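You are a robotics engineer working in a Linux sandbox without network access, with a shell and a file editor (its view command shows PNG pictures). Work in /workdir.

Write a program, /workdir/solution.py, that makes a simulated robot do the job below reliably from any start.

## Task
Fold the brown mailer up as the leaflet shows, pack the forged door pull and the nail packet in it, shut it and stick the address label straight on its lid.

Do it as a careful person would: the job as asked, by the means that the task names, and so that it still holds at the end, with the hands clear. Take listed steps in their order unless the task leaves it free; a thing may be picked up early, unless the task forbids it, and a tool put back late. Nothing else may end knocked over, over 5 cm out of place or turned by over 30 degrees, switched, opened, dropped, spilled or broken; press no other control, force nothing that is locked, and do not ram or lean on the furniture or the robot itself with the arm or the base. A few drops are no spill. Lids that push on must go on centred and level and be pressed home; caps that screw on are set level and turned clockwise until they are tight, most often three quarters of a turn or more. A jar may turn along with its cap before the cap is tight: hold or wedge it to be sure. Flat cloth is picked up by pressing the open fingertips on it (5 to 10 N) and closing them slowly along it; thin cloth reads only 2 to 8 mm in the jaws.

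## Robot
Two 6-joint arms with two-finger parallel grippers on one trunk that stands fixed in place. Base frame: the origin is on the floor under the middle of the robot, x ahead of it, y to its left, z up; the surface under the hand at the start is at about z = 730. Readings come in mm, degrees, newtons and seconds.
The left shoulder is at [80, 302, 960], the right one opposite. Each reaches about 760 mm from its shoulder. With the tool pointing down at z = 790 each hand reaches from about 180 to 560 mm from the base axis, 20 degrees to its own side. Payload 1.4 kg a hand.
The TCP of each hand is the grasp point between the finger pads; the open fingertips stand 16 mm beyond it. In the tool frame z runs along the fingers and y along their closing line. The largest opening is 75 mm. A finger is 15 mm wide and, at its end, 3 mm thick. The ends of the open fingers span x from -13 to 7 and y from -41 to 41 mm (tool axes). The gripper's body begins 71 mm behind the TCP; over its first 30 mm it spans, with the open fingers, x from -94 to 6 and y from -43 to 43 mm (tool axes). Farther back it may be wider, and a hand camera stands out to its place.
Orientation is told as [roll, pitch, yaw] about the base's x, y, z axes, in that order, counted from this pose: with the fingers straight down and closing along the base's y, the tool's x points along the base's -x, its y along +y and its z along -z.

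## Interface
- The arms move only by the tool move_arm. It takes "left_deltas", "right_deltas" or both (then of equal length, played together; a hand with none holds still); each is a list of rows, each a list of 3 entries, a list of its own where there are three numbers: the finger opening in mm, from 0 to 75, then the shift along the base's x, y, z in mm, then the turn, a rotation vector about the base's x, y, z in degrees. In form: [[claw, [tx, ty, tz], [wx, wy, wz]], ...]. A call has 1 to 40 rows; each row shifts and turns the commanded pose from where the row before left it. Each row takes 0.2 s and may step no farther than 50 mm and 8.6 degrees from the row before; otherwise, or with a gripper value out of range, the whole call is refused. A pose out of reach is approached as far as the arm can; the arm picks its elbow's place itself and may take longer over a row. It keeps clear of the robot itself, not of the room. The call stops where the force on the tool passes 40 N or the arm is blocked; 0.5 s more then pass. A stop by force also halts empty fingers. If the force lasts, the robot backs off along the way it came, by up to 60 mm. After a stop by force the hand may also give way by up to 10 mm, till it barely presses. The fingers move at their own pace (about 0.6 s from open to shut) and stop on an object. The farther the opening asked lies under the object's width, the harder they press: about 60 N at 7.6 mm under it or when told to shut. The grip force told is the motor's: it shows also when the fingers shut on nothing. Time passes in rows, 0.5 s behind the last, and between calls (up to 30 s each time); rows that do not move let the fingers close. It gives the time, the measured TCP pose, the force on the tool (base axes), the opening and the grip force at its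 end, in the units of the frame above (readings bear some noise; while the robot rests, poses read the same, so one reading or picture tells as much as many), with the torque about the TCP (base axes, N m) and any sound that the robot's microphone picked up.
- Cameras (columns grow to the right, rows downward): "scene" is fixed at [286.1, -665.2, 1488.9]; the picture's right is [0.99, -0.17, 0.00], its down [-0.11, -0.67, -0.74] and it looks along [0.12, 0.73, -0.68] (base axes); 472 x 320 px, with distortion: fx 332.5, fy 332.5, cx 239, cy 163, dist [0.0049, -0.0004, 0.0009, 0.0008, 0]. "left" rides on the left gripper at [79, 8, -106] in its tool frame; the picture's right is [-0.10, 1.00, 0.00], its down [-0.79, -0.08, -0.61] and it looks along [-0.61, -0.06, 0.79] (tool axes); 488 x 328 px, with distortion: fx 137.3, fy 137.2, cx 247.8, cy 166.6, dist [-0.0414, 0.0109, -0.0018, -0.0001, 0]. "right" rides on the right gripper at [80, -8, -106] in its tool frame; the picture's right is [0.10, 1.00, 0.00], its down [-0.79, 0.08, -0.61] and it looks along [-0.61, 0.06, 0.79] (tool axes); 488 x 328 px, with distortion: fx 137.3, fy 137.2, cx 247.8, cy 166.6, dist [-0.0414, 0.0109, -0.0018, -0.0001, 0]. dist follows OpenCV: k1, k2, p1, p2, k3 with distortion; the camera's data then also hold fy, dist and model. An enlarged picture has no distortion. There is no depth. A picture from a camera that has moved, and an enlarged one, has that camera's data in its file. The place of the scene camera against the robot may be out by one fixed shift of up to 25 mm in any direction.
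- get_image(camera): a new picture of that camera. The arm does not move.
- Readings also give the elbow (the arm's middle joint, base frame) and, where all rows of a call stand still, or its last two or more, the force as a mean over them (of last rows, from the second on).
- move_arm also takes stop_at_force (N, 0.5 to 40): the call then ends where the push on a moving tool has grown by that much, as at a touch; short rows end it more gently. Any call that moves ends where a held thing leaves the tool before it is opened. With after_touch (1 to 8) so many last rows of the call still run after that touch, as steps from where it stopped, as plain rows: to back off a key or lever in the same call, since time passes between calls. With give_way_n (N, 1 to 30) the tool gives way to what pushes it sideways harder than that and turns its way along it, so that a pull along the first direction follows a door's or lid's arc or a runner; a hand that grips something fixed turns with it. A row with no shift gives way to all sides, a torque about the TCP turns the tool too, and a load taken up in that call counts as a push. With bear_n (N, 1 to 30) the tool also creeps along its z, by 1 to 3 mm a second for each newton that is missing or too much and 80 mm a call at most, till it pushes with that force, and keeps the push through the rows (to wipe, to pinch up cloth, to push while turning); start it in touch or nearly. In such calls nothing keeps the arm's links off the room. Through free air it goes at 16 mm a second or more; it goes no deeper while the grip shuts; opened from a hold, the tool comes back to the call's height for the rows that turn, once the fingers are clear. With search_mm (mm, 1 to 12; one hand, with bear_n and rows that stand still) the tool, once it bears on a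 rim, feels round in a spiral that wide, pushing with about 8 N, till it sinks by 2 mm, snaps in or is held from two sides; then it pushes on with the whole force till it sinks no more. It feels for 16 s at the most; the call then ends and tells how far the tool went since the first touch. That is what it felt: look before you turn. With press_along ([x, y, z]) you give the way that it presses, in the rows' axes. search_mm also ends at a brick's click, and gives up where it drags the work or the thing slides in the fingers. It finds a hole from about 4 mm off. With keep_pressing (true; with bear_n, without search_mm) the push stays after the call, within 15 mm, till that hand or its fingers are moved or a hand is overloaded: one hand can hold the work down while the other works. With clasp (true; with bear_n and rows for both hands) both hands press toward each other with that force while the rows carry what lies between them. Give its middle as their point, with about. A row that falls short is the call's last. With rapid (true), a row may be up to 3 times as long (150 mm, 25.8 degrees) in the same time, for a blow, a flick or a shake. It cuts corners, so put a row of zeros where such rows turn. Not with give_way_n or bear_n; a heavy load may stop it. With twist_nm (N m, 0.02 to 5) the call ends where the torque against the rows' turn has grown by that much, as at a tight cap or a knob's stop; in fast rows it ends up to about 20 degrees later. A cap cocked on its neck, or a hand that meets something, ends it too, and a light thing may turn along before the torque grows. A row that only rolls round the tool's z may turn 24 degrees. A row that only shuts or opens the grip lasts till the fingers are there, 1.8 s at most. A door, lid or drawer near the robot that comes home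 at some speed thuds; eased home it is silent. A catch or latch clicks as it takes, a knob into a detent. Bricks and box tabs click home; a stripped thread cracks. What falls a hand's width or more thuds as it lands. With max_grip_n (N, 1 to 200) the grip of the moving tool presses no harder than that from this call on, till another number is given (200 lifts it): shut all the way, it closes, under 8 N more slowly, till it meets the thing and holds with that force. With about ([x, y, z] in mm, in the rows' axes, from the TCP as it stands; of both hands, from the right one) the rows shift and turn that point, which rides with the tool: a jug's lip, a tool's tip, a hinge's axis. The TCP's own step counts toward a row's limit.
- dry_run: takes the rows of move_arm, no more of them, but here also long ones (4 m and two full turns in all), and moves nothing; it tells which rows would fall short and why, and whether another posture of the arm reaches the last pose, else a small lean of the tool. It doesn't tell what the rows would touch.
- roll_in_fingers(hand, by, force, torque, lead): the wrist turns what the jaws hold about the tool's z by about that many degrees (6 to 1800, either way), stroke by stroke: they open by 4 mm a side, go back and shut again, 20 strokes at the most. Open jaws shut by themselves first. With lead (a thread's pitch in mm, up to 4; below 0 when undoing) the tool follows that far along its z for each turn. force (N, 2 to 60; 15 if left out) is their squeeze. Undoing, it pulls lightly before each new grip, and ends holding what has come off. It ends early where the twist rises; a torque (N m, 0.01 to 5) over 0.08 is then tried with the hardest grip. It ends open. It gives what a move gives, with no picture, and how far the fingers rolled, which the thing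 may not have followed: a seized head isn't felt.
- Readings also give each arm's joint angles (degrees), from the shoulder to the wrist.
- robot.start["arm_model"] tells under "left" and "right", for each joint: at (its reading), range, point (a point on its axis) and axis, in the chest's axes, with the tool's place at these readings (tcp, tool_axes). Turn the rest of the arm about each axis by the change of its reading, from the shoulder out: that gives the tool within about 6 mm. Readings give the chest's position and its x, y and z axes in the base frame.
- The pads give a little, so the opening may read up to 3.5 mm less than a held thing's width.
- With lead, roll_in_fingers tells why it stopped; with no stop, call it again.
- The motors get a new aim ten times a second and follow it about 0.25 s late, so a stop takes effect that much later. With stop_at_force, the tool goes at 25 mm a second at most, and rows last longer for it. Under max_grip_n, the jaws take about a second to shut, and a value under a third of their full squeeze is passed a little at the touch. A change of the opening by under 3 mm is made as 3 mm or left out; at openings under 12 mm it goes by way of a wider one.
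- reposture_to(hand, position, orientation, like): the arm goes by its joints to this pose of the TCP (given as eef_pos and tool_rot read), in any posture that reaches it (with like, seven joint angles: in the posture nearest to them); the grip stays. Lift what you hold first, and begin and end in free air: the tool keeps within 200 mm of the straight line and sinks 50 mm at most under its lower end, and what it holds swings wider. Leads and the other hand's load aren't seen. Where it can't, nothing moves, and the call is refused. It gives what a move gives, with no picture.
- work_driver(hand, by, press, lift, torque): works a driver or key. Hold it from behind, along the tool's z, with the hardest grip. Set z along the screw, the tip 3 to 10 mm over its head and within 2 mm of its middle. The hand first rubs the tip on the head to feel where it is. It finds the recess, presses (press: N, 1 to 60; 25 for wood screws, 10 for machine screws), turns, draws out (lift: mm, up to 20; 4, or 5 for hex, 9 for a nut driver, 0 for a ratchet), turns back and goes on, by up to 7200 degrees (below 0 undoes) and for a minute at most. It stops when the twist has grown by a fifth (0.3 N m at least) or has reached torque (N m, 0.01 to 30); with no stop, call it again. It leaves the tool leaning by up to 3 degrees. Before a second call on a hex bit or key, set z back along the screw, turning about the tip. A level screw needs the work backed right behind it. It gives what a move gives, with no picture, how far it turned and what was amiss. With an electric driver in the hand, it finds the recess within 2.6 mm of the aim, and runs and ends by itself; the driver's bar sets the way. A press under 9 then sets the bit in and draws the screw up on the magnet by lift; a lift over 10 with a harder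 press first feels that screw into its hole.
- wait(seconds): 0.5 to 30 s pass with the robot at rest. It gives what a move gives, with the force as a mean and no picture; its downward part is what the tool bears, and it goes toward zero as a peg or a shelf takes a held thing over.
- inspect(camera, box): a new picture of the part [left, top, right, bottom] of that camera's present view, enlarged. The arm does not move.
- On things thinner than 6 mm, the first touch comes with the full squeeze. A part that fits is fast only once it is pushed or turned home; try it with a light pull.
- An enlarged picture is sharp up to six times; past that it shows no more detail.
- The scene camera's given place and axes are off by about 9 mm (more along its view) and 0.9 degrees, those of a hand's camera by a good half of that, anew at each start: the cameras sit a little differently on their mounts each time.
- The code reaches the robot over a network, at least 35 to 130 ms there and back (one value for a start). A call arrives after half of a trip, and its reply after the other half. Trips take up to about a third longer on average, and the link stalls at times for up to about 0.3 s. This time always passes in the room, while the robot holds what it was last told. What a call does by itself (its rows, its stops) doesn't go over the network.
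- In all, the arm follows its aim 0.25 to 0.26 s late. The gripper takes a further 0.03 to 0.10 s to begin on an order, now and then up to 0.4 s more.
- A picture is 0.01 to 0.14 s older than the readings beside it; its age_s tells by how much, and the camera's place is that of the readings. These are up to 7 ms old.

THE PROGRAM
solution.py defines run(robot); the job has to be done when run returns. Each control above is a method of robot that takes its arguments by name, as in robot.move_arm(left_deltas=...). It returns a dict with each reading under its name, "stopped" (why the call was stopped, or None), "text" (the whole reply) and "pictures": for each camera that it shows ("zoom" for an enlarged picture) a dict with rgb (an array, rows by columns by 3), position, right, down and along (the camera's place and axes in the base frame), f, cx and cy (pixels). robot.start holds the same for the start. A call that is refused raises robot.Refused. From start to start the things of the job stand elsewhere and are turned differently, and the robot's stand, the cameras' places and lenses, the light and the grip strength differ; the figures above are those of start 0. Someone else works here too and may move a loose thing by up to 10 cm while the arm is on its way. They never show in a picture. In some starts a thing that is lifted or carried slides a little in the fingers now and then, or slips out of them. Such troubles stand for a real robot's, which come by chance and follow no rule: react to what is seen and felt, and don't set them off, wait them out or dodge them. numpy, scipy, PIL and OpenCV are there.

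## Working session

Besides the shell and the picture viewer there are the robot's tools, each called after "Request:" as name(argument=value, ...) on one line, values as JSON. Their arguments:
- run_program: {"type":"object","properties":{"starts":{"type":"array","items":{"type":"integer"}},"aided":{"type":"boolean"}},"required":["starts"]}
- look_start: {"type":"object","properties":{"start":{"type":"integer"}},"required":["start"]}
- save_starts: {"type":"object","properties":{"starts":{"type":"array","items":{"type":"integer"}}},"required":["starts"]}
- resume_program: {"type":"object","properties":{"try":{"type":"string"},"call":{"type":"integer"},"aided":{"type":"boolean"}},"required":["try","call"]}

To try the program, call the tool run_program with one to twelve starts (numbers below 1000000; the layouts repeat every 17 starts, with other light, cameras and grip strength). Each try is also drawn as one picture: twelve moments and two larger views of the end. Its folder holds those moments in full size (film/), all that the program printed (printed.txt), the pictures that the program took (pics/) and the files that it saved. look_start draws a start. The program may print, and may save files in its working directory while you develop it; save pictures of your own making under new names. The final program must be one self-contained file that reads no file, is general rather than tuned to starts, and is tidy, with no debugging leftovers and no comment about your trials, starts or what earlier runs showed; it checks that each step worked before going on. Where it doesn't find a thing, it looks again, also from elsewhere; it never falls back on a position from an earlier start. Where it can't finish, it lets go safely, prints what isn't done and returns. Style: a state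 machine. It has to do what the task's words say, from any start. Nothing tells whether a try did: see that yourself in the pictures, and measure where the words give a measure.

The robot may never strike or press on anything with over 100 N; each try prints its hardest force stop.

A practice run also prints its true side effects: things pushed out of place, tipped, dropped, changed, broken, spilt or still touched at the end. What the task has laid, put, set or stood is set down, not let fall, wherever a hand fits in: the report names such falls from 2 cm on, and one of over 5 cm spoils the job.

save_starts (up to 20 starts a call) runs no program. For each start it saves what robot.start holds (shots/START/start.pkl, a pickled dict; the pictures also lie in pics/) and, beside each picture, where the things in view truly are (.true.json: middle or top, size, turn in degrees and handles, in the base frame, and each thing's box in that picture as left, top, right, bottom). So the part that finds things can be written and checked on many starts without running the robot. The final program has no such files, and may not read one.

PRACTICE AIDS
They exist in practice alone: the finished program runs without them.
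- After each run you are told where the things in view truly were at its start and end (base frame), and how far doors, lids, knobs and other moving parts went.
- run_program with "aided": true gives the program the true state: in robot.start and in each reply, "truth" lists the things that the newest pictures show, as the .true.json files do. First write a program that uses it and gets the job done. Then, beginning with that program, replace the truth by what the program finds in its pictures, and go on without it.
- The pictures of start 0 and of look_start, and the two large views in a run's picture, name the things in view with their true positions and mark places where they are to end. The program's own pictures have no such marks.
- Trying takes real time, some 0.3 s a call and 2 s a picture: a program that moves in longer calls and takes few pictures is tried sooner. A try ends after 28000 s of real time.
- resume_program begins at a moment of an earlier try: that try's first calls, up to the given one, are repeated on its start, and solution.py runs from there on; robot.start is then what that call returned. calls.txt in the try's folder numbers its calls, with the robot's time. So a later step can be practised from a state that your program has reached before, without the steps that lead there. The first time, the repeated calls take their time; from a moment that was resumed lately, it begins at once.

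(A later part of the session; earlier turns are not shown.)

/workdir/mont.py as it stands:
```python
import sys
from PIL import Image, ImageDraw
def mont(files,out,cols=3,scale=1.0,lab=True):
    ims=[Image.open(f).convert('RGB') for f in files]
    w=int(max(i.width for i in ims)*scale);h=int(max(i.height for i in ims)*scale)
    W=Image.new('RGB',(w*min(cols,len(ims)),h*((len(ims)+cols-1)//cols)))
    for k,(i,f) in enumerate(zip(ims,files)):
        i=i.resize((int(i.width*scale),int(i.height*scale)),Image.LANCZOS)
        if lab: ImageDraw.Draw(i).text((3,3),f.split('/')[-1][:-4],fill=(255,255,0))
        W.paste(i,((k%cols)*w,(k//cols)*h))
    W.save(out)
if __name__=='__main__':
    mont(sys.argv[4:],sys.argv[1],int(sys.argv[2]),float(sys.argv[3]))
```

Request:
run_program(starts=[9], aided=true)

```text
start 9: the program ran to its end; ended at 18 s after 16 calls; force stops 1, the hardest at 43 N; side effects: none; picture: runs/013_start9/film.png
truly, at the start (base frame, mm): brown mailer middle [415.0, 78.0, 731.0], turned -111.0 degrees; forged door pull middle [519.0, 365.0, 744.0], turned 118.0 degrees; brown mailer inside top [419.0, 77.0, 733.0], turned -111.0 degrees; nail packet middle [407.0, 354.0, 739.0], turned 157.0 degrees; address label middle [586.0, -218.0, 805.0], turned -87.0 degrees; brown mailer left front ear middle [381.0, 207.0, 731.0], turned to -0.0 degrees (shut 90.0, open 0.0); brown mailer right front ear middle [303.0, 5.0, 731.0], turned to -0.0 degrees (shut 90.0, open 0.0); brown mailer left inner wall middle [477.0, 238.0, 731.0], turned to 0.0 degrees (shut 90.0, open 0.0); brown mailer right inner wall middle [353.0, -82.0, 731.0], turned to 0.0 degrees (shut 90.0, open 0.0); brown mailer left wall top middle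 [466.0, 211.0, 731.0], turned to 0.0 degrees (shut 90.0, open 0.0); brown mailer right wall top middle [363.0, -55.0, 731.0], turned to 0.0 degrees (shut 90.0, open 0.0); brown mailer left outer wall middle [456.0, 184.0, 731.0], turned to -0.0 degrees (shut 90.0, open 0.0); brown mailer right outer wall middle [374.0, -28.0, 731.0], turned to -0.0 degrees (shut 90.0, open 0.0); brown mailer front wall middle [341.0, 107.0, 731.0], turned to 0.0 degrees (shut 90.0, open 0.0); brown mailer right back ear middle [449.0, -51.0, 731.0], turned to 0.0 degrees (shut 90.0, open 0.0); brown mailer left back ear middle [527.0, 151.0, 731.0], turned to 0.0 degrees (shut 90.0, open 0.0)
truly, at the end (base frame, mm): brown mailer middle [427.0, 76.0, 731.0], turned -111.0 degrees; forged door pull middle [519.0, 365.0, 744.0], turned 118.0 degrees; brown mailer inside top [430.0, 75.0, 733.0], turned -111.0 degrees; nail packet middle [407.0, 354.0, 739.0], turned 157.0 degrees; address label middle [586.0, -218.0, 805.0], turned -87.0 degrees; brown mailer front wall middle [353.0, 105.0, 732.0], turned to 1.1 degrees (shut 90.0, open 0.0); brown mailer left front ear middle [393.0, 205.0, 732.0], turned to 0.0 degrees (shut 90.0, open 0.0); brown mailer left outer wall middle [468.0, 182.0, 732.0], turned to 0.9 degrees (shut 90.0, open 0.0); brown mailer left wall top middle [478.0, 209.0, 732.0], turned to 0.0 degrees (shut 90.0, open 0.0); brown mailer left inner wall middle [488.0, 236.0, 733.0], turned to 0.0 degrees (shut 90.0, open 0.0); brown mailer right front ear middle [315.0, 3.0, 732.0], turned to 0.7 degrees (shut 90.0, open 0.0); brown mailer back wall middle [501.0, 47.0, 732.0], turned to 0.0 degrees (shut 90.0, open 0.0); brown mailer left back ear middle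 [539.0, 149.0, 732.0], turned to 0.0 degrees (shut 90.0, open 0.0); brown mailer right outer wall middle [386.0, -30.0, 732.0], turned to 0.7 degrees (shut 90.0, open 0.0); brown mailer right wall top middle [375.0, -57.0, 732.0], turned to -0.0 degrees (shut 90.0, open 0.0); brown mailer right back ear middle [460.0, -53.0, 732.0], turned to 0.5 degrees (shut 90.0, open 0.0)
truly, parts that move: brown mailer left front ear turns from 90 (shut) to 0 (open) degrees: -0 at the start, -0 to -0 on the way, 0 at the end; brown mailer right front ear turns from 90 (shut) to 0 (open) degrees: -0 at the start, -0 to 0.7 on the way, 0.7 at the end; brown mailer left inner wall turns from 90 (shut) to 0 (open) degrees: 0 at the start, 0 to 0 on the way, 0 at the end; brown mailer right inner wall turns from 90 (shut) to 0 (open) degrees: 0 at the start, 0 to 0 on the way, 0 at the end; brown mailer left wall top turns from 90 (shut) to 0 (open) degrees: 0 at the start, 0 to 0 on the way, 0 at the end; brown mailer right wall top turns from 90 (shut) to 0 (open) degrees: 0 at the start, 0 to 0 on the way, -0 at the end; brown mailer left outer wall turns from 90 (shut) to 0 (open) degrees: -0 at the start, -0 to 1 on the way, 0.9 at the end; brown mailer right outer wall turns from 90 (shut) to 0 (open) degrees: -0 at the start, -0 to 0.8 on the way, 0.7 at the end
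8s  l tip[-44.6 -49.2   0.2] e[ 0.8 -0.9  3. ] F[ 0.9 -2.6 10.1] g63.8
   grip 0.1
   ang {} [415.0, 78.0, 731.0] -111.0 0
10s  l tip[-44.6 -50.9   0.4] e[0.7 1.  3.3] F[ 1.3 -0.5  9.7] g52.5
   grip 6.7
   ang {} [414.0, 78.0, 732.0] -111.0 0
12s  l tip[-44.7 -54.6   0.2] e[0.6 2.8 2.1] F[1.  0.1 6.1] g39.1
   grip 0.0
   ang {} [413.0, 80.0, 732.0] -111.0 0
13s  l tip[-44.9 -54.1   0.6] e[0.4 2.8 1.1] F[ 0.2 -3.9  3.8] g39.1
   grip 0.1
   ang {} [413.0, 80.0, 732.0] -111.0 0
15s  l tip[-45.  -53.2   0.8] e[ 0.3  2.8 -0.1] F[-0.3 -5.8  2.7] g39.1
   grip 0.2
   ang {} [414.0, 80.0, 731.0] -111.0 0
  IK! left [379.3 139.9 757.4] [ 30.3  88.7  26.9 113.8  82.9 -84. ] 11.984974356168266
  IK! left [374.1 136.5 760.2] [ 31.3 100.2   2.2 125.9  83.  -82.7] 5.3413500427126905
  IK! left [369.2 138.3 758. ] [ 32.1  68.4  59.9  87.1  84.4 -80.2] 0.00029190581375360125
17s  l tip[-45.5 -56.    0.5] e[ 0.  -5.  -2.3] F[ 1.7 -0.7  6.2] g38.9
   grip 0.1
   ang {} [412.0, 81.0, 732.0] -111.0 0
  IK! left [372.6 142.5 766. ] [ 30.5  92.7  17.  119.8  82.8 -83.9] 3.8516438645177686
  IK! left [367.2 139.2 768.9] [ 31.4  88.4  24.7 115.4  82.9 -82.6] 0.014428777741557042
  stopped stopped in row 1 (left hand): the force on the tool passed its limit at 43 N (the readings are from after the stop); the commanded pose is now the measured one
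ABORT
```

```bash
cd /workdir; ls; ls dev runs
```

```text
dev
mk
mont.py
pics
rect.py
runs
shots
solution.py
start0
v
dev:
base.py
cal1.py
e1.py
e2.py
e3.py
flat.py
kin.py
mock.py
t1.py
t2.py
t3.py
t4.py

runs:
002_start4
003_start15
004_start1
005_start1
005_start9
006_start1
007_start1
008_start1
009_start1
010_start1
011_start1
012_start9
013_start9
```

```bash
cd /workdir; cat dev/base.py; cat dev/kin.py; cat dev/cal1.py; cat dev/e3.py; cat mk
```

```text
import numpy as np, pickle, time
import cv2
from scipy.spatial.transform import Rotation as Rot
np.set_printoptions(precision=1,suppress=True,linewidth=200)
DOWN=np.diag([-1.,1.,-1.])
def rv(v): return Rot.from_rotvec(np.asarray(v,float),degrees=True).as_matrix()
def tov(R): return Rot.from_matrix(R).as_rotvec(degrees=True)
def Rx(a): return rv([a,0,0])
def Ry(a): return rv([0,a,0])
def Rz(a): return rv([0,0,a])
def rpy(a): return Rot.from_euler('xyz',a,degrees=True).as_matrix()@DOWN
def torpy(R): return Rot.from_matrix(R@DOWN).as_euler('xyz',degrees=True)
LOG=[]
class Bot:
    def __init__(s,robot):
        s.robot=robot; s.last=robot.start; s.cmd={}; s.claw={}
        for h in('left','right'):
            s.cmd[h]=s.pose(h); s.claw[h]=min(75.,round(s.last[h+'_gripper_width']))
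        s.truth={}; s.note(robot.start)
    def note(s,r):
        for t in r.get('truth',[]): s.truth[t['name'].replace('brown mailer ','')]=t
    def pose(s,h): return np.array(s.last[h+'_eef_pos'],float),rpy(s.last[h+'_tool_rot'])
    def force(s,h): return np.array(s.last[h+'_wrist_force'])
    def path(s,paths,speed=30,turn=7,**kw):
        """paths: hand -> list of (p,R,claw) (None keeps)"""
        n=max(len(v) for v in paths.values()); rows={h:[] for h in paths}; ends={h:[] for h in paths}
        cur={h:(s.cmd[h][0],s.cmd[h][1],s.claw[h]) for h in paths}
        for i in range(n):
            nx={}
            for h,v in paths.items():
                w=tuple(v[min(i,len(v)-1)])+(None,)*3
                nx[h]=tuple(c if a is None else a for a,c in zip(w[:3],cur[h]))
            k=max(1,int(np.ceil(max(max(np.linalg.norm(nx[h][0]-cur[h][0])/speed,np.linalg.norm(tov(nx[h][1]@cur[h][1].T))/turn) for h in paths)-1e-6)))
            for h in paths:
                dp=(np.array(nx[h][0],float)-cur[h][0])/k; dw=tov(nx[h][1]@cur[h][1].T)/k
                for j in range(k):
                    rows[h].append([float(nx[h][2]),dp.tolist(),dw.tolist()]); ends[h].append((cur[h][0]+dp*(j+1),rv(dw*(j+1))@cur[h][1]))
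                cur[h]=(np.array(nx[h][0],float),nx[h][1],nx[h][2])
        N=len(next(iter(rows.values())))
        for a in range(0,N,40):
            r=s.robot.move_arm(**{h+'_deltas':v[a:a+40] for h,v in rows.items()},**kw); s.last=r; s.note(r)
            for h in paths: s.cmd[h]=ends[h][min(a+40,N)-1]; s.claw[h]=rows[h][min(a+40,N)-1][0]
            LOG.append(('move',dict(s.cmd),r))
            odd=[k for k in r if 'reach' in k or 'sound' in k or 'heard' in k]
            for k in odd: print('  !',k,r[k])
            if r['stopped'] or any('reach' in k for k in odd):
                print('  stopped',r['stopped'])
                for h in paths: s.cmd[h]=s.pose(h)
                if not kw.get('stop_at_force') and not getattr(s,'lenient',0): raise SystemExit
                break
        return r
    def go(s,h,p=None,R=None,claw=None,**kw): return s.path({h:[(p,R,claw)]},**kw)
    def rel(s,h,d,**kw): return s.go(h,s.cmd[h][0]+d,**kw)
    def pic(s,cam,box=None,tag=''):
        r=s.robot.get_image(camera=cam) if box is None else s.robot.inspect(camera=cam,box=[int(round(b)) for b in box])
        s.note(r); p=r['pictures'][cam if box is None else 'zoom']
        LOG.append(('pic',cam,tag,p,s.last if 'pictures' not in s.last or not s.last['pictures'] else {k:v for k,v in s.last.items() if k!='pictures'},r.get('truth')))
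        return p
    def zoom_at(s,cam,X,half,tag=''):
        p=s.robot.start['pictures']['scene'] if cam=='scene' else s.campic(cam)
        uv=proj(p,np.array(X,float)); d=np.linalg.norm(np.array(X)-p['position']); w=max(40,p['f']*half/d); H,W=p['rgb'].shape[:2]
        w=min(w,W/2); hh=w*H/W
        u=np.clip(uv[0],w,W-w); v=np.clip(uv[1],hh,H-hh)
        return s.pic(cam,[u-w,v-hh,u+w,v+hh],tag)
    def campic(s,h):
        if not hasattr(s,'cam0'): s.cam0={}
        if h not in s.cam0:
            st=s.robot.start; s.cam0[h]=(st['pictures'][h] if h in st.get('pictures',{}) else None)
            if s.cam0[h] is None: s.cam0[h]=(s.pic(h),s.pose(h))
            else: s.cam0[h]=(s.cam0[h],(np.array(st[h+'_eef_pos']),rpy(st[h+'_tool_rot'])))
        c,(p0,R0)=s.cam0[h]; p,R=s.pose(h); D=R@R0.T; c=dict(c)
        c['position']=p+D@(c['position']-p0)
        for k in('right','down','along'): c[k]=D@c[k]
        return c
    def show(s,h,tag=''):
        p,R=s.pose(h); print(f"{s.last['t']:.0f}s {tag} {h[0]} p{p} e{p-s.cmd[h][0]} w{tov(R@s.cmd[h][1].T)} F{s.force(h)} g{s.last[h+'_gripper_width']}")
    def angles(s):
        print('   ang',{''.join(w[0] for w in n.split()):t['now'] for n,t in s.truth.items() if 'now' in t and abs(t['now'])>0.5}, s.truth['brown mailer']['centre'],s.truth['brown mailer']['yaw'],s.truth['brown mailer']['tilt'])
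def proj(p,X):
    d=X-p['position']; z=d@p['along']; x=(d@p['right'])/z; y=(d@p['down'])/z
    if 'dist' in p:
        k1,k2,p1,p2,k3=p['dist']; r2=x*x+y*y; g=1+r2*(k1+r2*(k2+r2*k3))
        x,y=x*g+2*p1*x*y+p2*(r2+2*x*x),y*g+p1*(r2+2*y*y)+2*p2*x*y
    return np.stack([p['cx']+p['f']*x,p['cy']+p.get('fy',p['f'])*y],-1)
def run(robot):
    b=globals().get("CBot",Bot)(robot)
    try: exp(b)
    except SystemExit: print('ABORT')
    finally: pickle.dump(LOG,open('log.pkl','wb'))
class Kin:
    def __init__(s,start,h):
        m=start['arm_model'][h]; k=[0,1,3,4,5,6]; s.k=k
        C=np.array(start['chest axes']).T; c=np.array(start['chest position'])
        s.q0=np.array(m['at'])[k]; s.rng=np.array(m['range'])[k]
        s.pt=np.array(m['point'])[k]@C.T+c; s.ax=np.array(m['axis'])[k]@C.T; s.ax/=np.linalg.norm(s.ax,axis=1)[:,None]
        s.p0=C@np.array(m['tcp'])+c; U,_,V=np.linalg.svd(C@np.array(m['tool_axes']).T); s.R0=U@V
    def fk(s,q,jac=False):
        R=np.eye(3); t=np.zeros(3); A=[];P=[]
        for i in range(6):
            A.append(R@s.ax[i]); P.append(R@s.pt[i]+t)
            D=cv2.Rodrigues(s.ax[i]*np.radians(q[i]-s.q0[i]))[0]; t=t+R@(s.pt[i]-D@s.pt[i]); R=R@D
        p=R@s.p0+t
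        if jac: return p,R@s.R0,np.array(A),np.array(P)
        return p,R@s.R0
    def ik(s,p,R,q=None):
        q=np.array(s.q0 if q is None else q,float)
        for it in range(40):
            a,B,A,P=s.fk(q,True); e=np.r_[p-a,200*cv2.Rodrigues(R@B.T)[0].ravel()]
            if np.abs(e).max()<0.05: break
            J=np.vstack([np.cross(A,a-P).T,200*A.T]); d=np.degrees(np.linalg.solve(J.T@J+25*np.eye(6),J.T@e))
            q=q+d*min(1,25/np.abs(d).max())
        return q,np.abs(e).max(),np.minimum(q-s.rng[:,0],s.rng[:,1]-q).min()
CAL={'left':([-0.61,0.48,-0.99,0.94,-0.62,-0.83],[0,-.02,.37,.42,.08,.03],[6.79,-0.27,-0.37]),'right':([0.1,0.34,-0.65,-0.66,0.6,-3.47],[0,-.03,.25,.37,.28,.03],[0.67,0.8,0.01])}
class CBot(Bot):
    def __init__(s,robot):
        Bot.__init__(s,robot); s.K={h:Kin(START1,h) for h in s.cmd}; s.o=np.array([415.,78,730]); s.aim={}; s.dz={'left':0,'right':0}
        for h in s.cmd: s.aim[h]=s.true(h)
    def q(s,h): return np.array(s.last[h+'_joint angles'])[[0,1,3,4,5,6]]
    def corr(s,h,p,R):
        K=s.K[h]; q,e,m=K.ik(p,R,s.q(h)); t,R_,A,P=K.fk(q,True); off,sag,b=CAL[h]
        if e>1 or m<1: print('  IK!',h,p,q,e)
        ms=[(1,1.3,(P[1]+P[2])/2),(2,1.0,(P[2]+P[3])/2),(3,.45,P[4]),(4,.4,P[5]),(5,.6,t+R_@[-43,0,-90])]
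        tau=np.array([sum(A[j]@np.cross((c-P[j])/1000,[0,0,-9.81*m]) for k,m,c in ms if k>=j) for j in range(6)])
        dq=np.array(off)+tau*sag
        return np.cross(A,t-P).T@np.radians(dq)+[b[0],b[1],s.dz[h]]+np.cross([0,0,np.radians(b[2])],t-s.o), rv(A.T@dq+[0,0,b[2]])
    def true(s,h):
        p,R=s.pose(h); d,D=s.corr(h,p,R); return p+d,D@R
    def toread(s,h,p,R):
        a,B=p,R
        for i in range(2): d,D=s.corr(h,a,B); a,B=p-d,D.T@R
        return a,B
    def tp(s,paths,**kw):
        """true paths: hand -> list of (point, R, claw, tool point)"""
        P={}
        for h,v in paths.items():
            P[h]=[]
            for p,R,c,tp in v:
                s.aim[h]=(np.array(p,float)-R@np.array(tp,float),R); P[h].append(s.toread(h,*s.aim[h])+(c,))
        return s.path(P,**kw)
    def tg(s,h,p,R,c,tp=(0,0,16),**kw): return s.tp({h:[(p,R,c,tp)]},**kw)
    def frame(s):
        m=s.truth['brown mailer']; s.M=Rz(m['yaw']); s.c=np.array(m['centre'])*[1,1,0]+[0,0,730]
    def W(s,x,y,z): return s.c+s.M@[x,y,z]
    def tip(s,h,tp=(0,0,16),tag=''):
        p,R=s.true(h); print(f"{s.last['t']:.0f}s {tag} {h[0]} tip{s.M.T@(p+R@np.array(tp,float)-s.c)} e{s.M.T@(s.pose(h)[0]-s.cmd[h][0])} F{s.M.T@s.force(h)} g{s.last[h+'_gripper_width']}")
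    def look(s,X=(0,30,30),half=260,tag=''):
        s.zoom_at('scene',s.W(*X),half,tag); s.angles()
    def touch(s,h,p,R,c,tp=(0,0,16),zs=0):
        """descend over p until it presses; sets dz so that the tip reads zs there"""
        p=np.array(p,float); s.tg(h,p+[0,0,10],R,c,tp); F0=None
        for k in range(12):
            s.tg(h,p+[0,0,6-2.5*k],R,c,tp); f=s.force(h)[2]
            F0=f if F0 is None else F0
            if f>6: break
        a,B=s.true(h); z=(a+B@np.array(tp,float))[2]-730+(f-3)*0.08; s.dz[h]+=zs-z; print('touch',h,round(zs-z,1),f)
START1={'arm_model': {'left': {'at': [-0.4, 13.91, 0.0, 96.68, 69.04, 90.01, -1.07], 'range': [[-148.0, 173.0], [-88.0, 118.0], [0.0, 0.0], [2.0, 175.0], [-88.0, 88.0], [2.0, 178.0], [-118.0, 118.0]], 'point': [[60.0, 300.0, -40.9], [80.0, 300.1, 0.0], [80.0, 300.1, 0.0], [143.5, 300.6, 256.3], [393.9, 302.3, 226.3], [433.9, 302.6, 152.5], [394.6, 302.4, 117.0]], 'axis': [[0.0, 0.0, -1.0], [-0.007, 1.0, 0.0], [0.0, 0.0, 0.0], [-0.007, 1.0, 0.0], [-0.007, 1.0, 0.0], [1.0, 0.007, 0.0065], [-0.0065, -0.0002, 1.0]], 'slides': [False, False, False, False, False, False, False], 'tcp': [351.5, 302.9, -14.3], 'tool_axes': [[-0.9999, 0.0116, -0.0065], [0.0116, 0.9999, 0.0003], [0.0065, 0.0002, -1.0]]}, 'right': {'at': [43.98, 16.86, 0.0, 85.95, 76.78, 90.32, 43.62], 'range': [[-148.0, 173.0], [-88.0, 118.0], [0.0, 0.0], [2.0, 175.0], [-88.0, 88.0], [2.0, 178.0], [-118.0, 118.0]], 'point': [[60.0, -300.0, -40.9], [74.4, -286.1, 0.0], [74.4, -286.1, 0.0], [129.5, -232.9, 252.7], [311.0, -57.8, 256.8], [339.8, -30.0, 183.1], [311.7, -57.4, 147.6]], 'axis': [[0.0, 0.0, 1.0], [-0.6944, 0.7196, 0.0], [0.0, 0.0, 0.0], [-0.6944, 0.7196, 0.0], [-0.6944, 0.7196, 0.0], [-0.7196, -0.6944, -0.0071], [0.009, 0.0009, -1.0]], 'slides': [False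, False, False, False, False, False, False], 'tcp': [268.9, -57.6, 16.2], 'tool_axes': [[-0.9999, -0.0062, -0.009], [-0.0062, 1.0, 0.0009], [0.009, 0.0009, -1.0]]}}, 'chest axes': [[1.0, 0.0004, 0.0], [-0.0004, 1.0, 0.0], [0.0, 0.0, 1.0]], 'chest position': [0.1, -0.1, 960.0]}
def exp(b):
    b.frame(); W=b.W; X=-45; b.dz['left']=-2
    b.tg('right',[330,-250,900],DOWN,0)
    Rl=lambda a:b.M@Rx(-a)@DOWN
    def st(): b.tip('left',(0,b.last['left_gripper_width']/2,16)); print('   grip',b.last['left_grip_force']); b.zoom_at('left',W(X,-80,10),110); b.angles()
    b.tg('left',W(X,-80,50),Rl(-2.5),64); b.tg('left',W(X,-80,8),Rl(-2.5),64); b.tg('left',W(X,-80,-4),Rl(-2.5),64,speed=4); st()
    b.tp({'left':[(W(X,-78,-4),Rl(-2.5),40,(0,0,16))]*4},max_grip_n=4); st()
    w=b.last['left_gripper_width']; p,R=b.true('left'); y=(b.M.T@(p+R@[0,w/2,16]-b.c))[1]
    for a in (8,20,35,50):
        b.tg('left',W(X,y,-3),Rl(a),40,(0,w/2,16),turn=3); st()
    b.tg('left',W(X,y,-3),Rl(50),75,(0,37.5,16)); b.go('left');st()
    b.tg('left',W(X,y,40),Rl(0),75,(0,37.5,16)); st()
    b.robot.wait(seconds=8); st()
#!/bin/bash
cd /workdir; cat dev/base.py dev/kin.py dev/cal1.py dev/$1.py > solution.py; python3 dev/mock.py ${2:-9}
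```

```bash
cd /workdir; ls runs/013_start9/pics runs/013_start9/film; cat runs/013_start9/printed.txt; python3 mont.py v/a.png 3 1 runs/013_start9/pics/*zoom*.png
```

```text
runs/013_start9/film:
00_0s.png
01_0s.png
02_6s.png
03_6s.png
04_6s.png
05_12s.png
06_12s.png
07_17s.png
08_17s.png
09_17s.png
10_18s.png
11_18s.png

runs/013_start9/pics:
000_left.json
000_left.png
000_right.json
000_right.png
000_scene.json
000_scene.png
006_zoom.json
006_zoom.png
008_zoom.json
008_zoom.png
011_zoom.json
011_zoom.png
013_zoom.json
013_zoom.png
015_zoom.json
015_zoom.png
018_zoom.json
018_zoom.png
8s  l tip[-44.6 -49.2   0.2] e[ 0.8 -0.9  3. ] F[ 0.9 -2.6 10.1] g63.8
   grip 0.1
   ang {} [415.0, 78.0, 731.0] -111.0 0
10s  l tip[-44.6 -50.9   0.4] e[0.7 1.  3.3] F[ 1.3 -0.5  9.7] g52.5
   grip 6.7
   ang {} [414.0, 78.0, 732.0] -111.0 0
12s  l tip[-44.7 -54.6   0.2] e[0.6 2.8 2.1] F[1.  0.1 6.1] g39.1
   grip 0.0
   ang {} [413.0, 80.0, 732.0] -111.0 0
13s  l tip[-44.9 -54.1   0.6] e[0.4 2.8 1.1] F[ 0.2 -3.9  3.8] g39.1
   grip 0.1
   ang {} [413.0, 80.0, 732.0] -111.0 0
15s  l tip[-45.  -53.2   0.8] e[ 0.3  2.8 -0.1] F[-0.3 -5.8  2.7] g39.1
   grip 0.2
   ang {} [414.0, 80.0, 731.0] -111.0 0
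  IK! left [379.3 139.9 757.4] [ 30.3  88.7  26.9 113.8  82.9 -84. ] 11.984974356168266
  IK! left [374.1 136.5 760.2] [ 31.3 100.2   2.2 125.9  83.  -82.7] 5.3413500427126905
  IK! left [369.2 138.3 758. ] [ 32.1  68.4  59.9  87.1  84.4 -80.2] 0.00029190581375360125
17s  l tip[-45.5 -56.    0.5] e[ 0.  -5.  -2.3] F[ 1.7 -0.7  6.2] g38.9
   grip 0.1
   ang {} [412.0, 81.0, 732.0] -111.0 0
  IK! left [372.6 142.5 766. ] [ 30.5  92.7  17.  119.8  82.8 -83.9] 3.8516438645177686
  IK! left [367.2 139.2 768.9] [ 31.4  88.4  24.7 115.4  82.9 -82.6] 0.014428777741557042
  stopped stopped in row 1 (left hand): the force on the tool passed its limit at 43 N (the readings are from after the stop); the commanded pose is now the measured one
ABORT
```

View /workdir/v/a.png

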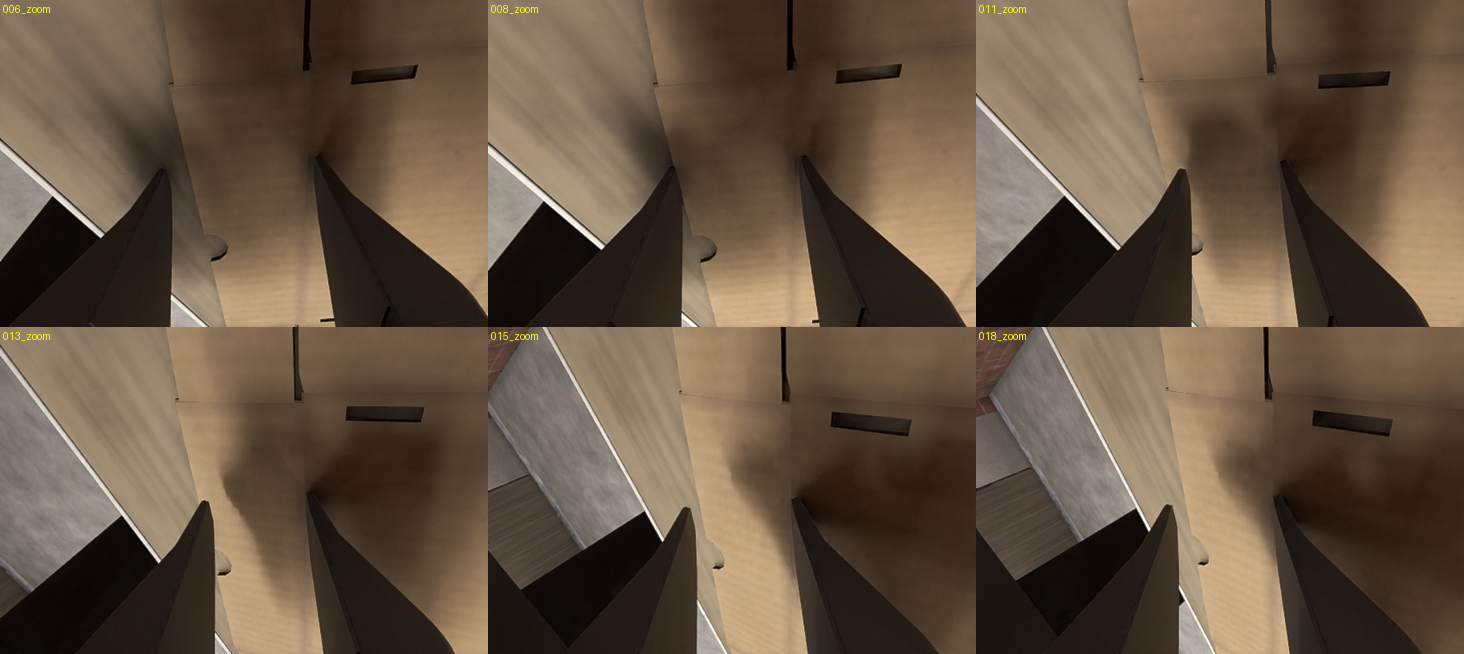

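View /workdir/start0/pics/000_scene.png

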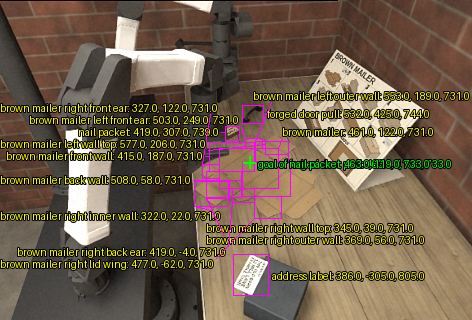

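```bash
cd /workdir; ls v | head -80; ls runs/002_start4/pics runs/003_start15/pics | head -60; cat dev/flat.py; cat dev/mock.py
```

```text
a.png
all_scene.png
cal_005_start1.pkl
cal_005_start9.pkl
m.png
rect_raw.png
s0_left.png
s0_right.png
s0_scene.png
runs/002_start4/pics:
000_left.json
000_left.png
000_right.json
000_right.png
000_scene.json
000_scene.png
001_zoom.json
001_zoom.png
002_zoom.json
002_zoom.png
003_zoom.json
003_zoom.png
004_zoom.json
004_zoom.png
005_zoom.json
005_zoom.png
006_zoom.json
006_zoom.png
007_zoom.json
007_zoom.png
008_right.json
008_right.png

runs/003_start15/pics:
000_left.json
000_left.png
000_right.json
000_right.png
000_scene.json
000_scene.png
026_zoom.json
026_zoom.png
027_zoom.json
027_zoom.png
028_zoom.json
028_zoom.png
029_zoom.json
029_zoom.png
030_zoom.json
030_zoom.png
HALF=np.array([(10.7,-105),(85.3,-105),(85.3,-103),(110.5,-100.7),(134.7,-87),(134.7,-61),(131,-57.3),(131,-55.3),(139.4,-55.3),(139.4,-51.3),(195,-48),(195,48),(139.4,51.3),(139.4,55.3),(131,55.3),(131,57.3),(134.7,61),(134.7,87),(110.5,100.7),(85.3,103),(85.3,105),(77.5,105),(77.5,107.3),(85,109),(97.5,118),(108,132),(118.7,151),(118.7,187.5),(77.5,201.5),(77.5,209.5),(72.5,209.5),(72.5,233),(71,241),(66.6,247.4),(60,251.8),(52.5,253.3)],float)
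NOTCH=np.array([(-7.6,-97.4),(0,-94.3),(7.6,-97.4)])
OUTLINE=np.vstack([HALF,HALF[::-1]*[-1,1],NOTCH])
def samples(poly,step,minlen=6):
    P=[];T=[]
    for a,b in zip(poly,np.roll(poly,-1,0)):
        L=np.linalg.norm(b-a)
        if L<minlen: continue
        n=max(1,int(L/step))
        for k in range(n): P.append(a+(b-a)*(k+.5)/n); T.append((b-a)/L)
    return np.array(P),np.array(T)
OP,OT=samples(OUTLINE,5)
LP=[];LT=[]
for sx in(1,-1):
    for sy in(1,-1):
        for y in(21,25,29,33,36): LP.append((sx*81.6,sy*y)); LT.append((0,1))
        for x in range(97,130,4): LP.append((sx*x,sy*56.3)); LT.append((1,0))
LP=np.array(LP,float);LT=np.array(LT,float)
def feats(rgb):
    g=cv2.GaussianBlur(rgb.astype(np.float32),(0,0),0.8)+2; l=np.log(g)
    return l[...,0]-l[...,1]+0.3*(l[...,1]-l[...,2]), np.log(g.mean(2))
def samp(img,uv):
    sh=uv.shape[:-1]; uv=uv.reshape(-1,uv.shape[-2],2).astype(np.float32)
    return cv2.remap(img,uv[...,0],uv[...,1],cv2.INTER_LINEAR,borderMode=cv2.BORDER_CONSTANT,borderValue=np.nan).reshape(sh)
def moved(cam,x,about):
    D=rv(x[3:6]); c=dict(cam); c['position']=about+D@(cam['position']-about)+x[:3]
    for k in('right','down','along'): c[k]=D@cam[k]
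    return c
def fit_cam(cam,o,yaw,tcp,x0=None,dbg=False):
    C,Lm=feats(cam['rgb']); R=Rz(yaw); W=lambda P,z:np.c_[P,np.full(len(P),z)]@R.T+o
    X=np.vstack([W(OP,1.8),W(LP,2.0)]); T=np.vstack([W(OT,0),W(LT,0)])-o; no=len(OP)
    x=np.zeros(6) if x0 is None else x0.copy()
    for rng in(14,14,10,7,5,4,3,3):
        c=moved(cam,x,tcp); uv=proj(c,X); t=proj(c,X+T)-uv; sc=np.linalg.norm(t,axis=1); t/=sc[:,None]; n=np.c_[-t[:,1],t[:,0]]
        d=X-c['position']; front=(d@c['along'])>0.35*np.linalg.norm(d,axis=1)
        ks=np.arange(-rng-4,rng+4.01,0.5); G=uv[:,None]+ks[None,:,None]*n[:,None]
        A=sum(samp(C,G+a*t[:,None]) for a in(-1.5,0,1.5))/3; B=sum(samp(Lm,G+a*t[:,None]) for a in(-1.5,0,1.5))/3
        from scipy.ndimage import gaussian_filter1d as g1
        S=np.where(np.arange(len(X))[:,None]<no,-g1(A,3,order=1,axis=1)*7.5,g1(B,2.5,order=2,axis=1)*6)
        dark=B<np.nanmedian(B)-0.9
        S[:no][g1(dark[:no].astype(float),4,axis=1)>0.15]=0
        S=np.nan_to_num(S)[:,8:-8]; kk=ks[8:-8]
        j=np.argmax(np.minimum(S,0.15)*(1-0.4*(kk/rng)**2),1); ii=np.arange(len(X))
        for _ in range(3):
            j=np.clip(j,1,len(kk)-2); j=j+np.where(S[ii,j+1]>S[ii,j],1,np.where(S[ii,j-1]>S[ii,j],-1,0))
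        j=np.clip(j,1,len(kk)-2); a,b_,c_=S[ii,j-1],S[ii,j],S[ii,j+1]
        off=kk[j]+0.5*np.clip(0.5*(a-c_)/np.minimum(a-2*b_+c_,-1e-6),-1,1); ok=front&(b_>0.03)&(j>1)&(j<len(kk)-2)
        tg=uv+off[:,None]*n
        for it in range(4):
            f=lambda x:((proj(moved(cam,x,tcp),X[ok])-tg[ok])*n[ok]).sum(1)
            r=f(x); J=np.stack([(f(x+np.eye(6)[k]*.1)-r)/.1 for k in range(6)],1)
            w=1/(1+(r/(max(0.6,rng/5)))**2); Pi=np.diag([1/8**2]*3+[1/4**2]*3)*rng/3
            H=J.T@(J*w[:,None])+Pi; x=x-np.linalg.solve(H,J.T@(w*r)+Pi@x)
    if dbg: return x,w.sum(),H,proj(moved(cam,x,tcp),X)[front],tg[ok]
    return x,w.sum(),H
"""kinematic mock: python3 dev/mock.py [start | run_dir call]"""
import sys,pickle,json,os,numpy as np,runpy,io,contextlib
G={}
for f in('base','kin'): exec(open(f'/workdir/dev/{f}.py').read(),G)
class Refused(Exception): pass
class Mock:
    Refused=Refused
    def __init__(s,n):
        s.start=pickle.load(open(f'/workdir/shots/{n}/start.pkl','rb')); T={}
        for c in['scene','left','right']:
            for t in json.load(open(f'/workdir/shots/{n}/pics/000_{c}.true.json'))['things']: T[t['name']]=t
        s.start['truth']=list(T.values()); s.r={k:v for k,v in s.start.items() if k not in('arm_model','scene','left','right')}; s.r['pictures']={}
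        s.K={h:G['Kin'](s.start,h) for h in('left','right')}; s.q={h:s.K[h].q0 for h in s.K}; s.P={h:(np.array(s.r[h+'_eef_pos']),G['rpy'](s.r[h+'_tool_rot'])) for h in s.K}; s.n=0
    def move_arm(s,**k):
        s.r=dict(s.r); s.n+=1
        for h in s.K:
            rows=k.get(h+'_deltas')
            if not rows: continue
            assert 1<=len(rows)<=40; p,R=s.P[h]; worst=(99,)
            for c,d,w in rows:
                assert 0<=c<=75 and np.linalg.norm(d)<=50.001 and np.linalg.norm(w)<=8.6,(c,d,w)
                p=p+d; R=G['rv'](w)@R; s.q[h],e,m=s.K[h].ik(p,R,s.q[h])
                if e>1: m=-e
                if m<worst[0]: worst=(m,s.q[h])
            if worst[0]<3: print('MOCK reach',s.n,h,worst,file=sys.stderr)
            s.P[h]=(p,R); s.r[h+'_eef_pos']=p.tolist(); s.r[h+'_tool_rot']=G['torpy'](R).tolist(); s.r[h+'_gripper_width']=c
            s.r[h+'_joint angles']=np.insert(s.q[h],2,0).tolist(); n=len(rows)
        s.r['t']+=.6+.2*n; return s.r
    def wait(s,seconds): return s.r
    def get_image(s,camera): return {'pictures':{camera:s.start['pictures'][camera]},'truth':s.start['truth']}
    def inspect(s,camera,box): return {'pictures':{'zoom':s.start['pictures'][camera]},'truth':s.start['truth']}
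os.chdir('/tmp'); m=Mock(int(sys.argv[1]) if len(sys.argv)>1 else 1); buf=io.StringIO()
with contextlib.redirect_stdout(buf): runpy.run_path('/workdir/solution.py')['run'](m)
print('mock ok',m.n,'moves',round(m.r['t']),'s')
```

```bash
cd /workdir; python3 mont.py v/a.png 3 1 runs/002_start4/pics/00[1-7]_zoom.png runs/002_start4/pics/008_right.png
```

```text
(no output)
```

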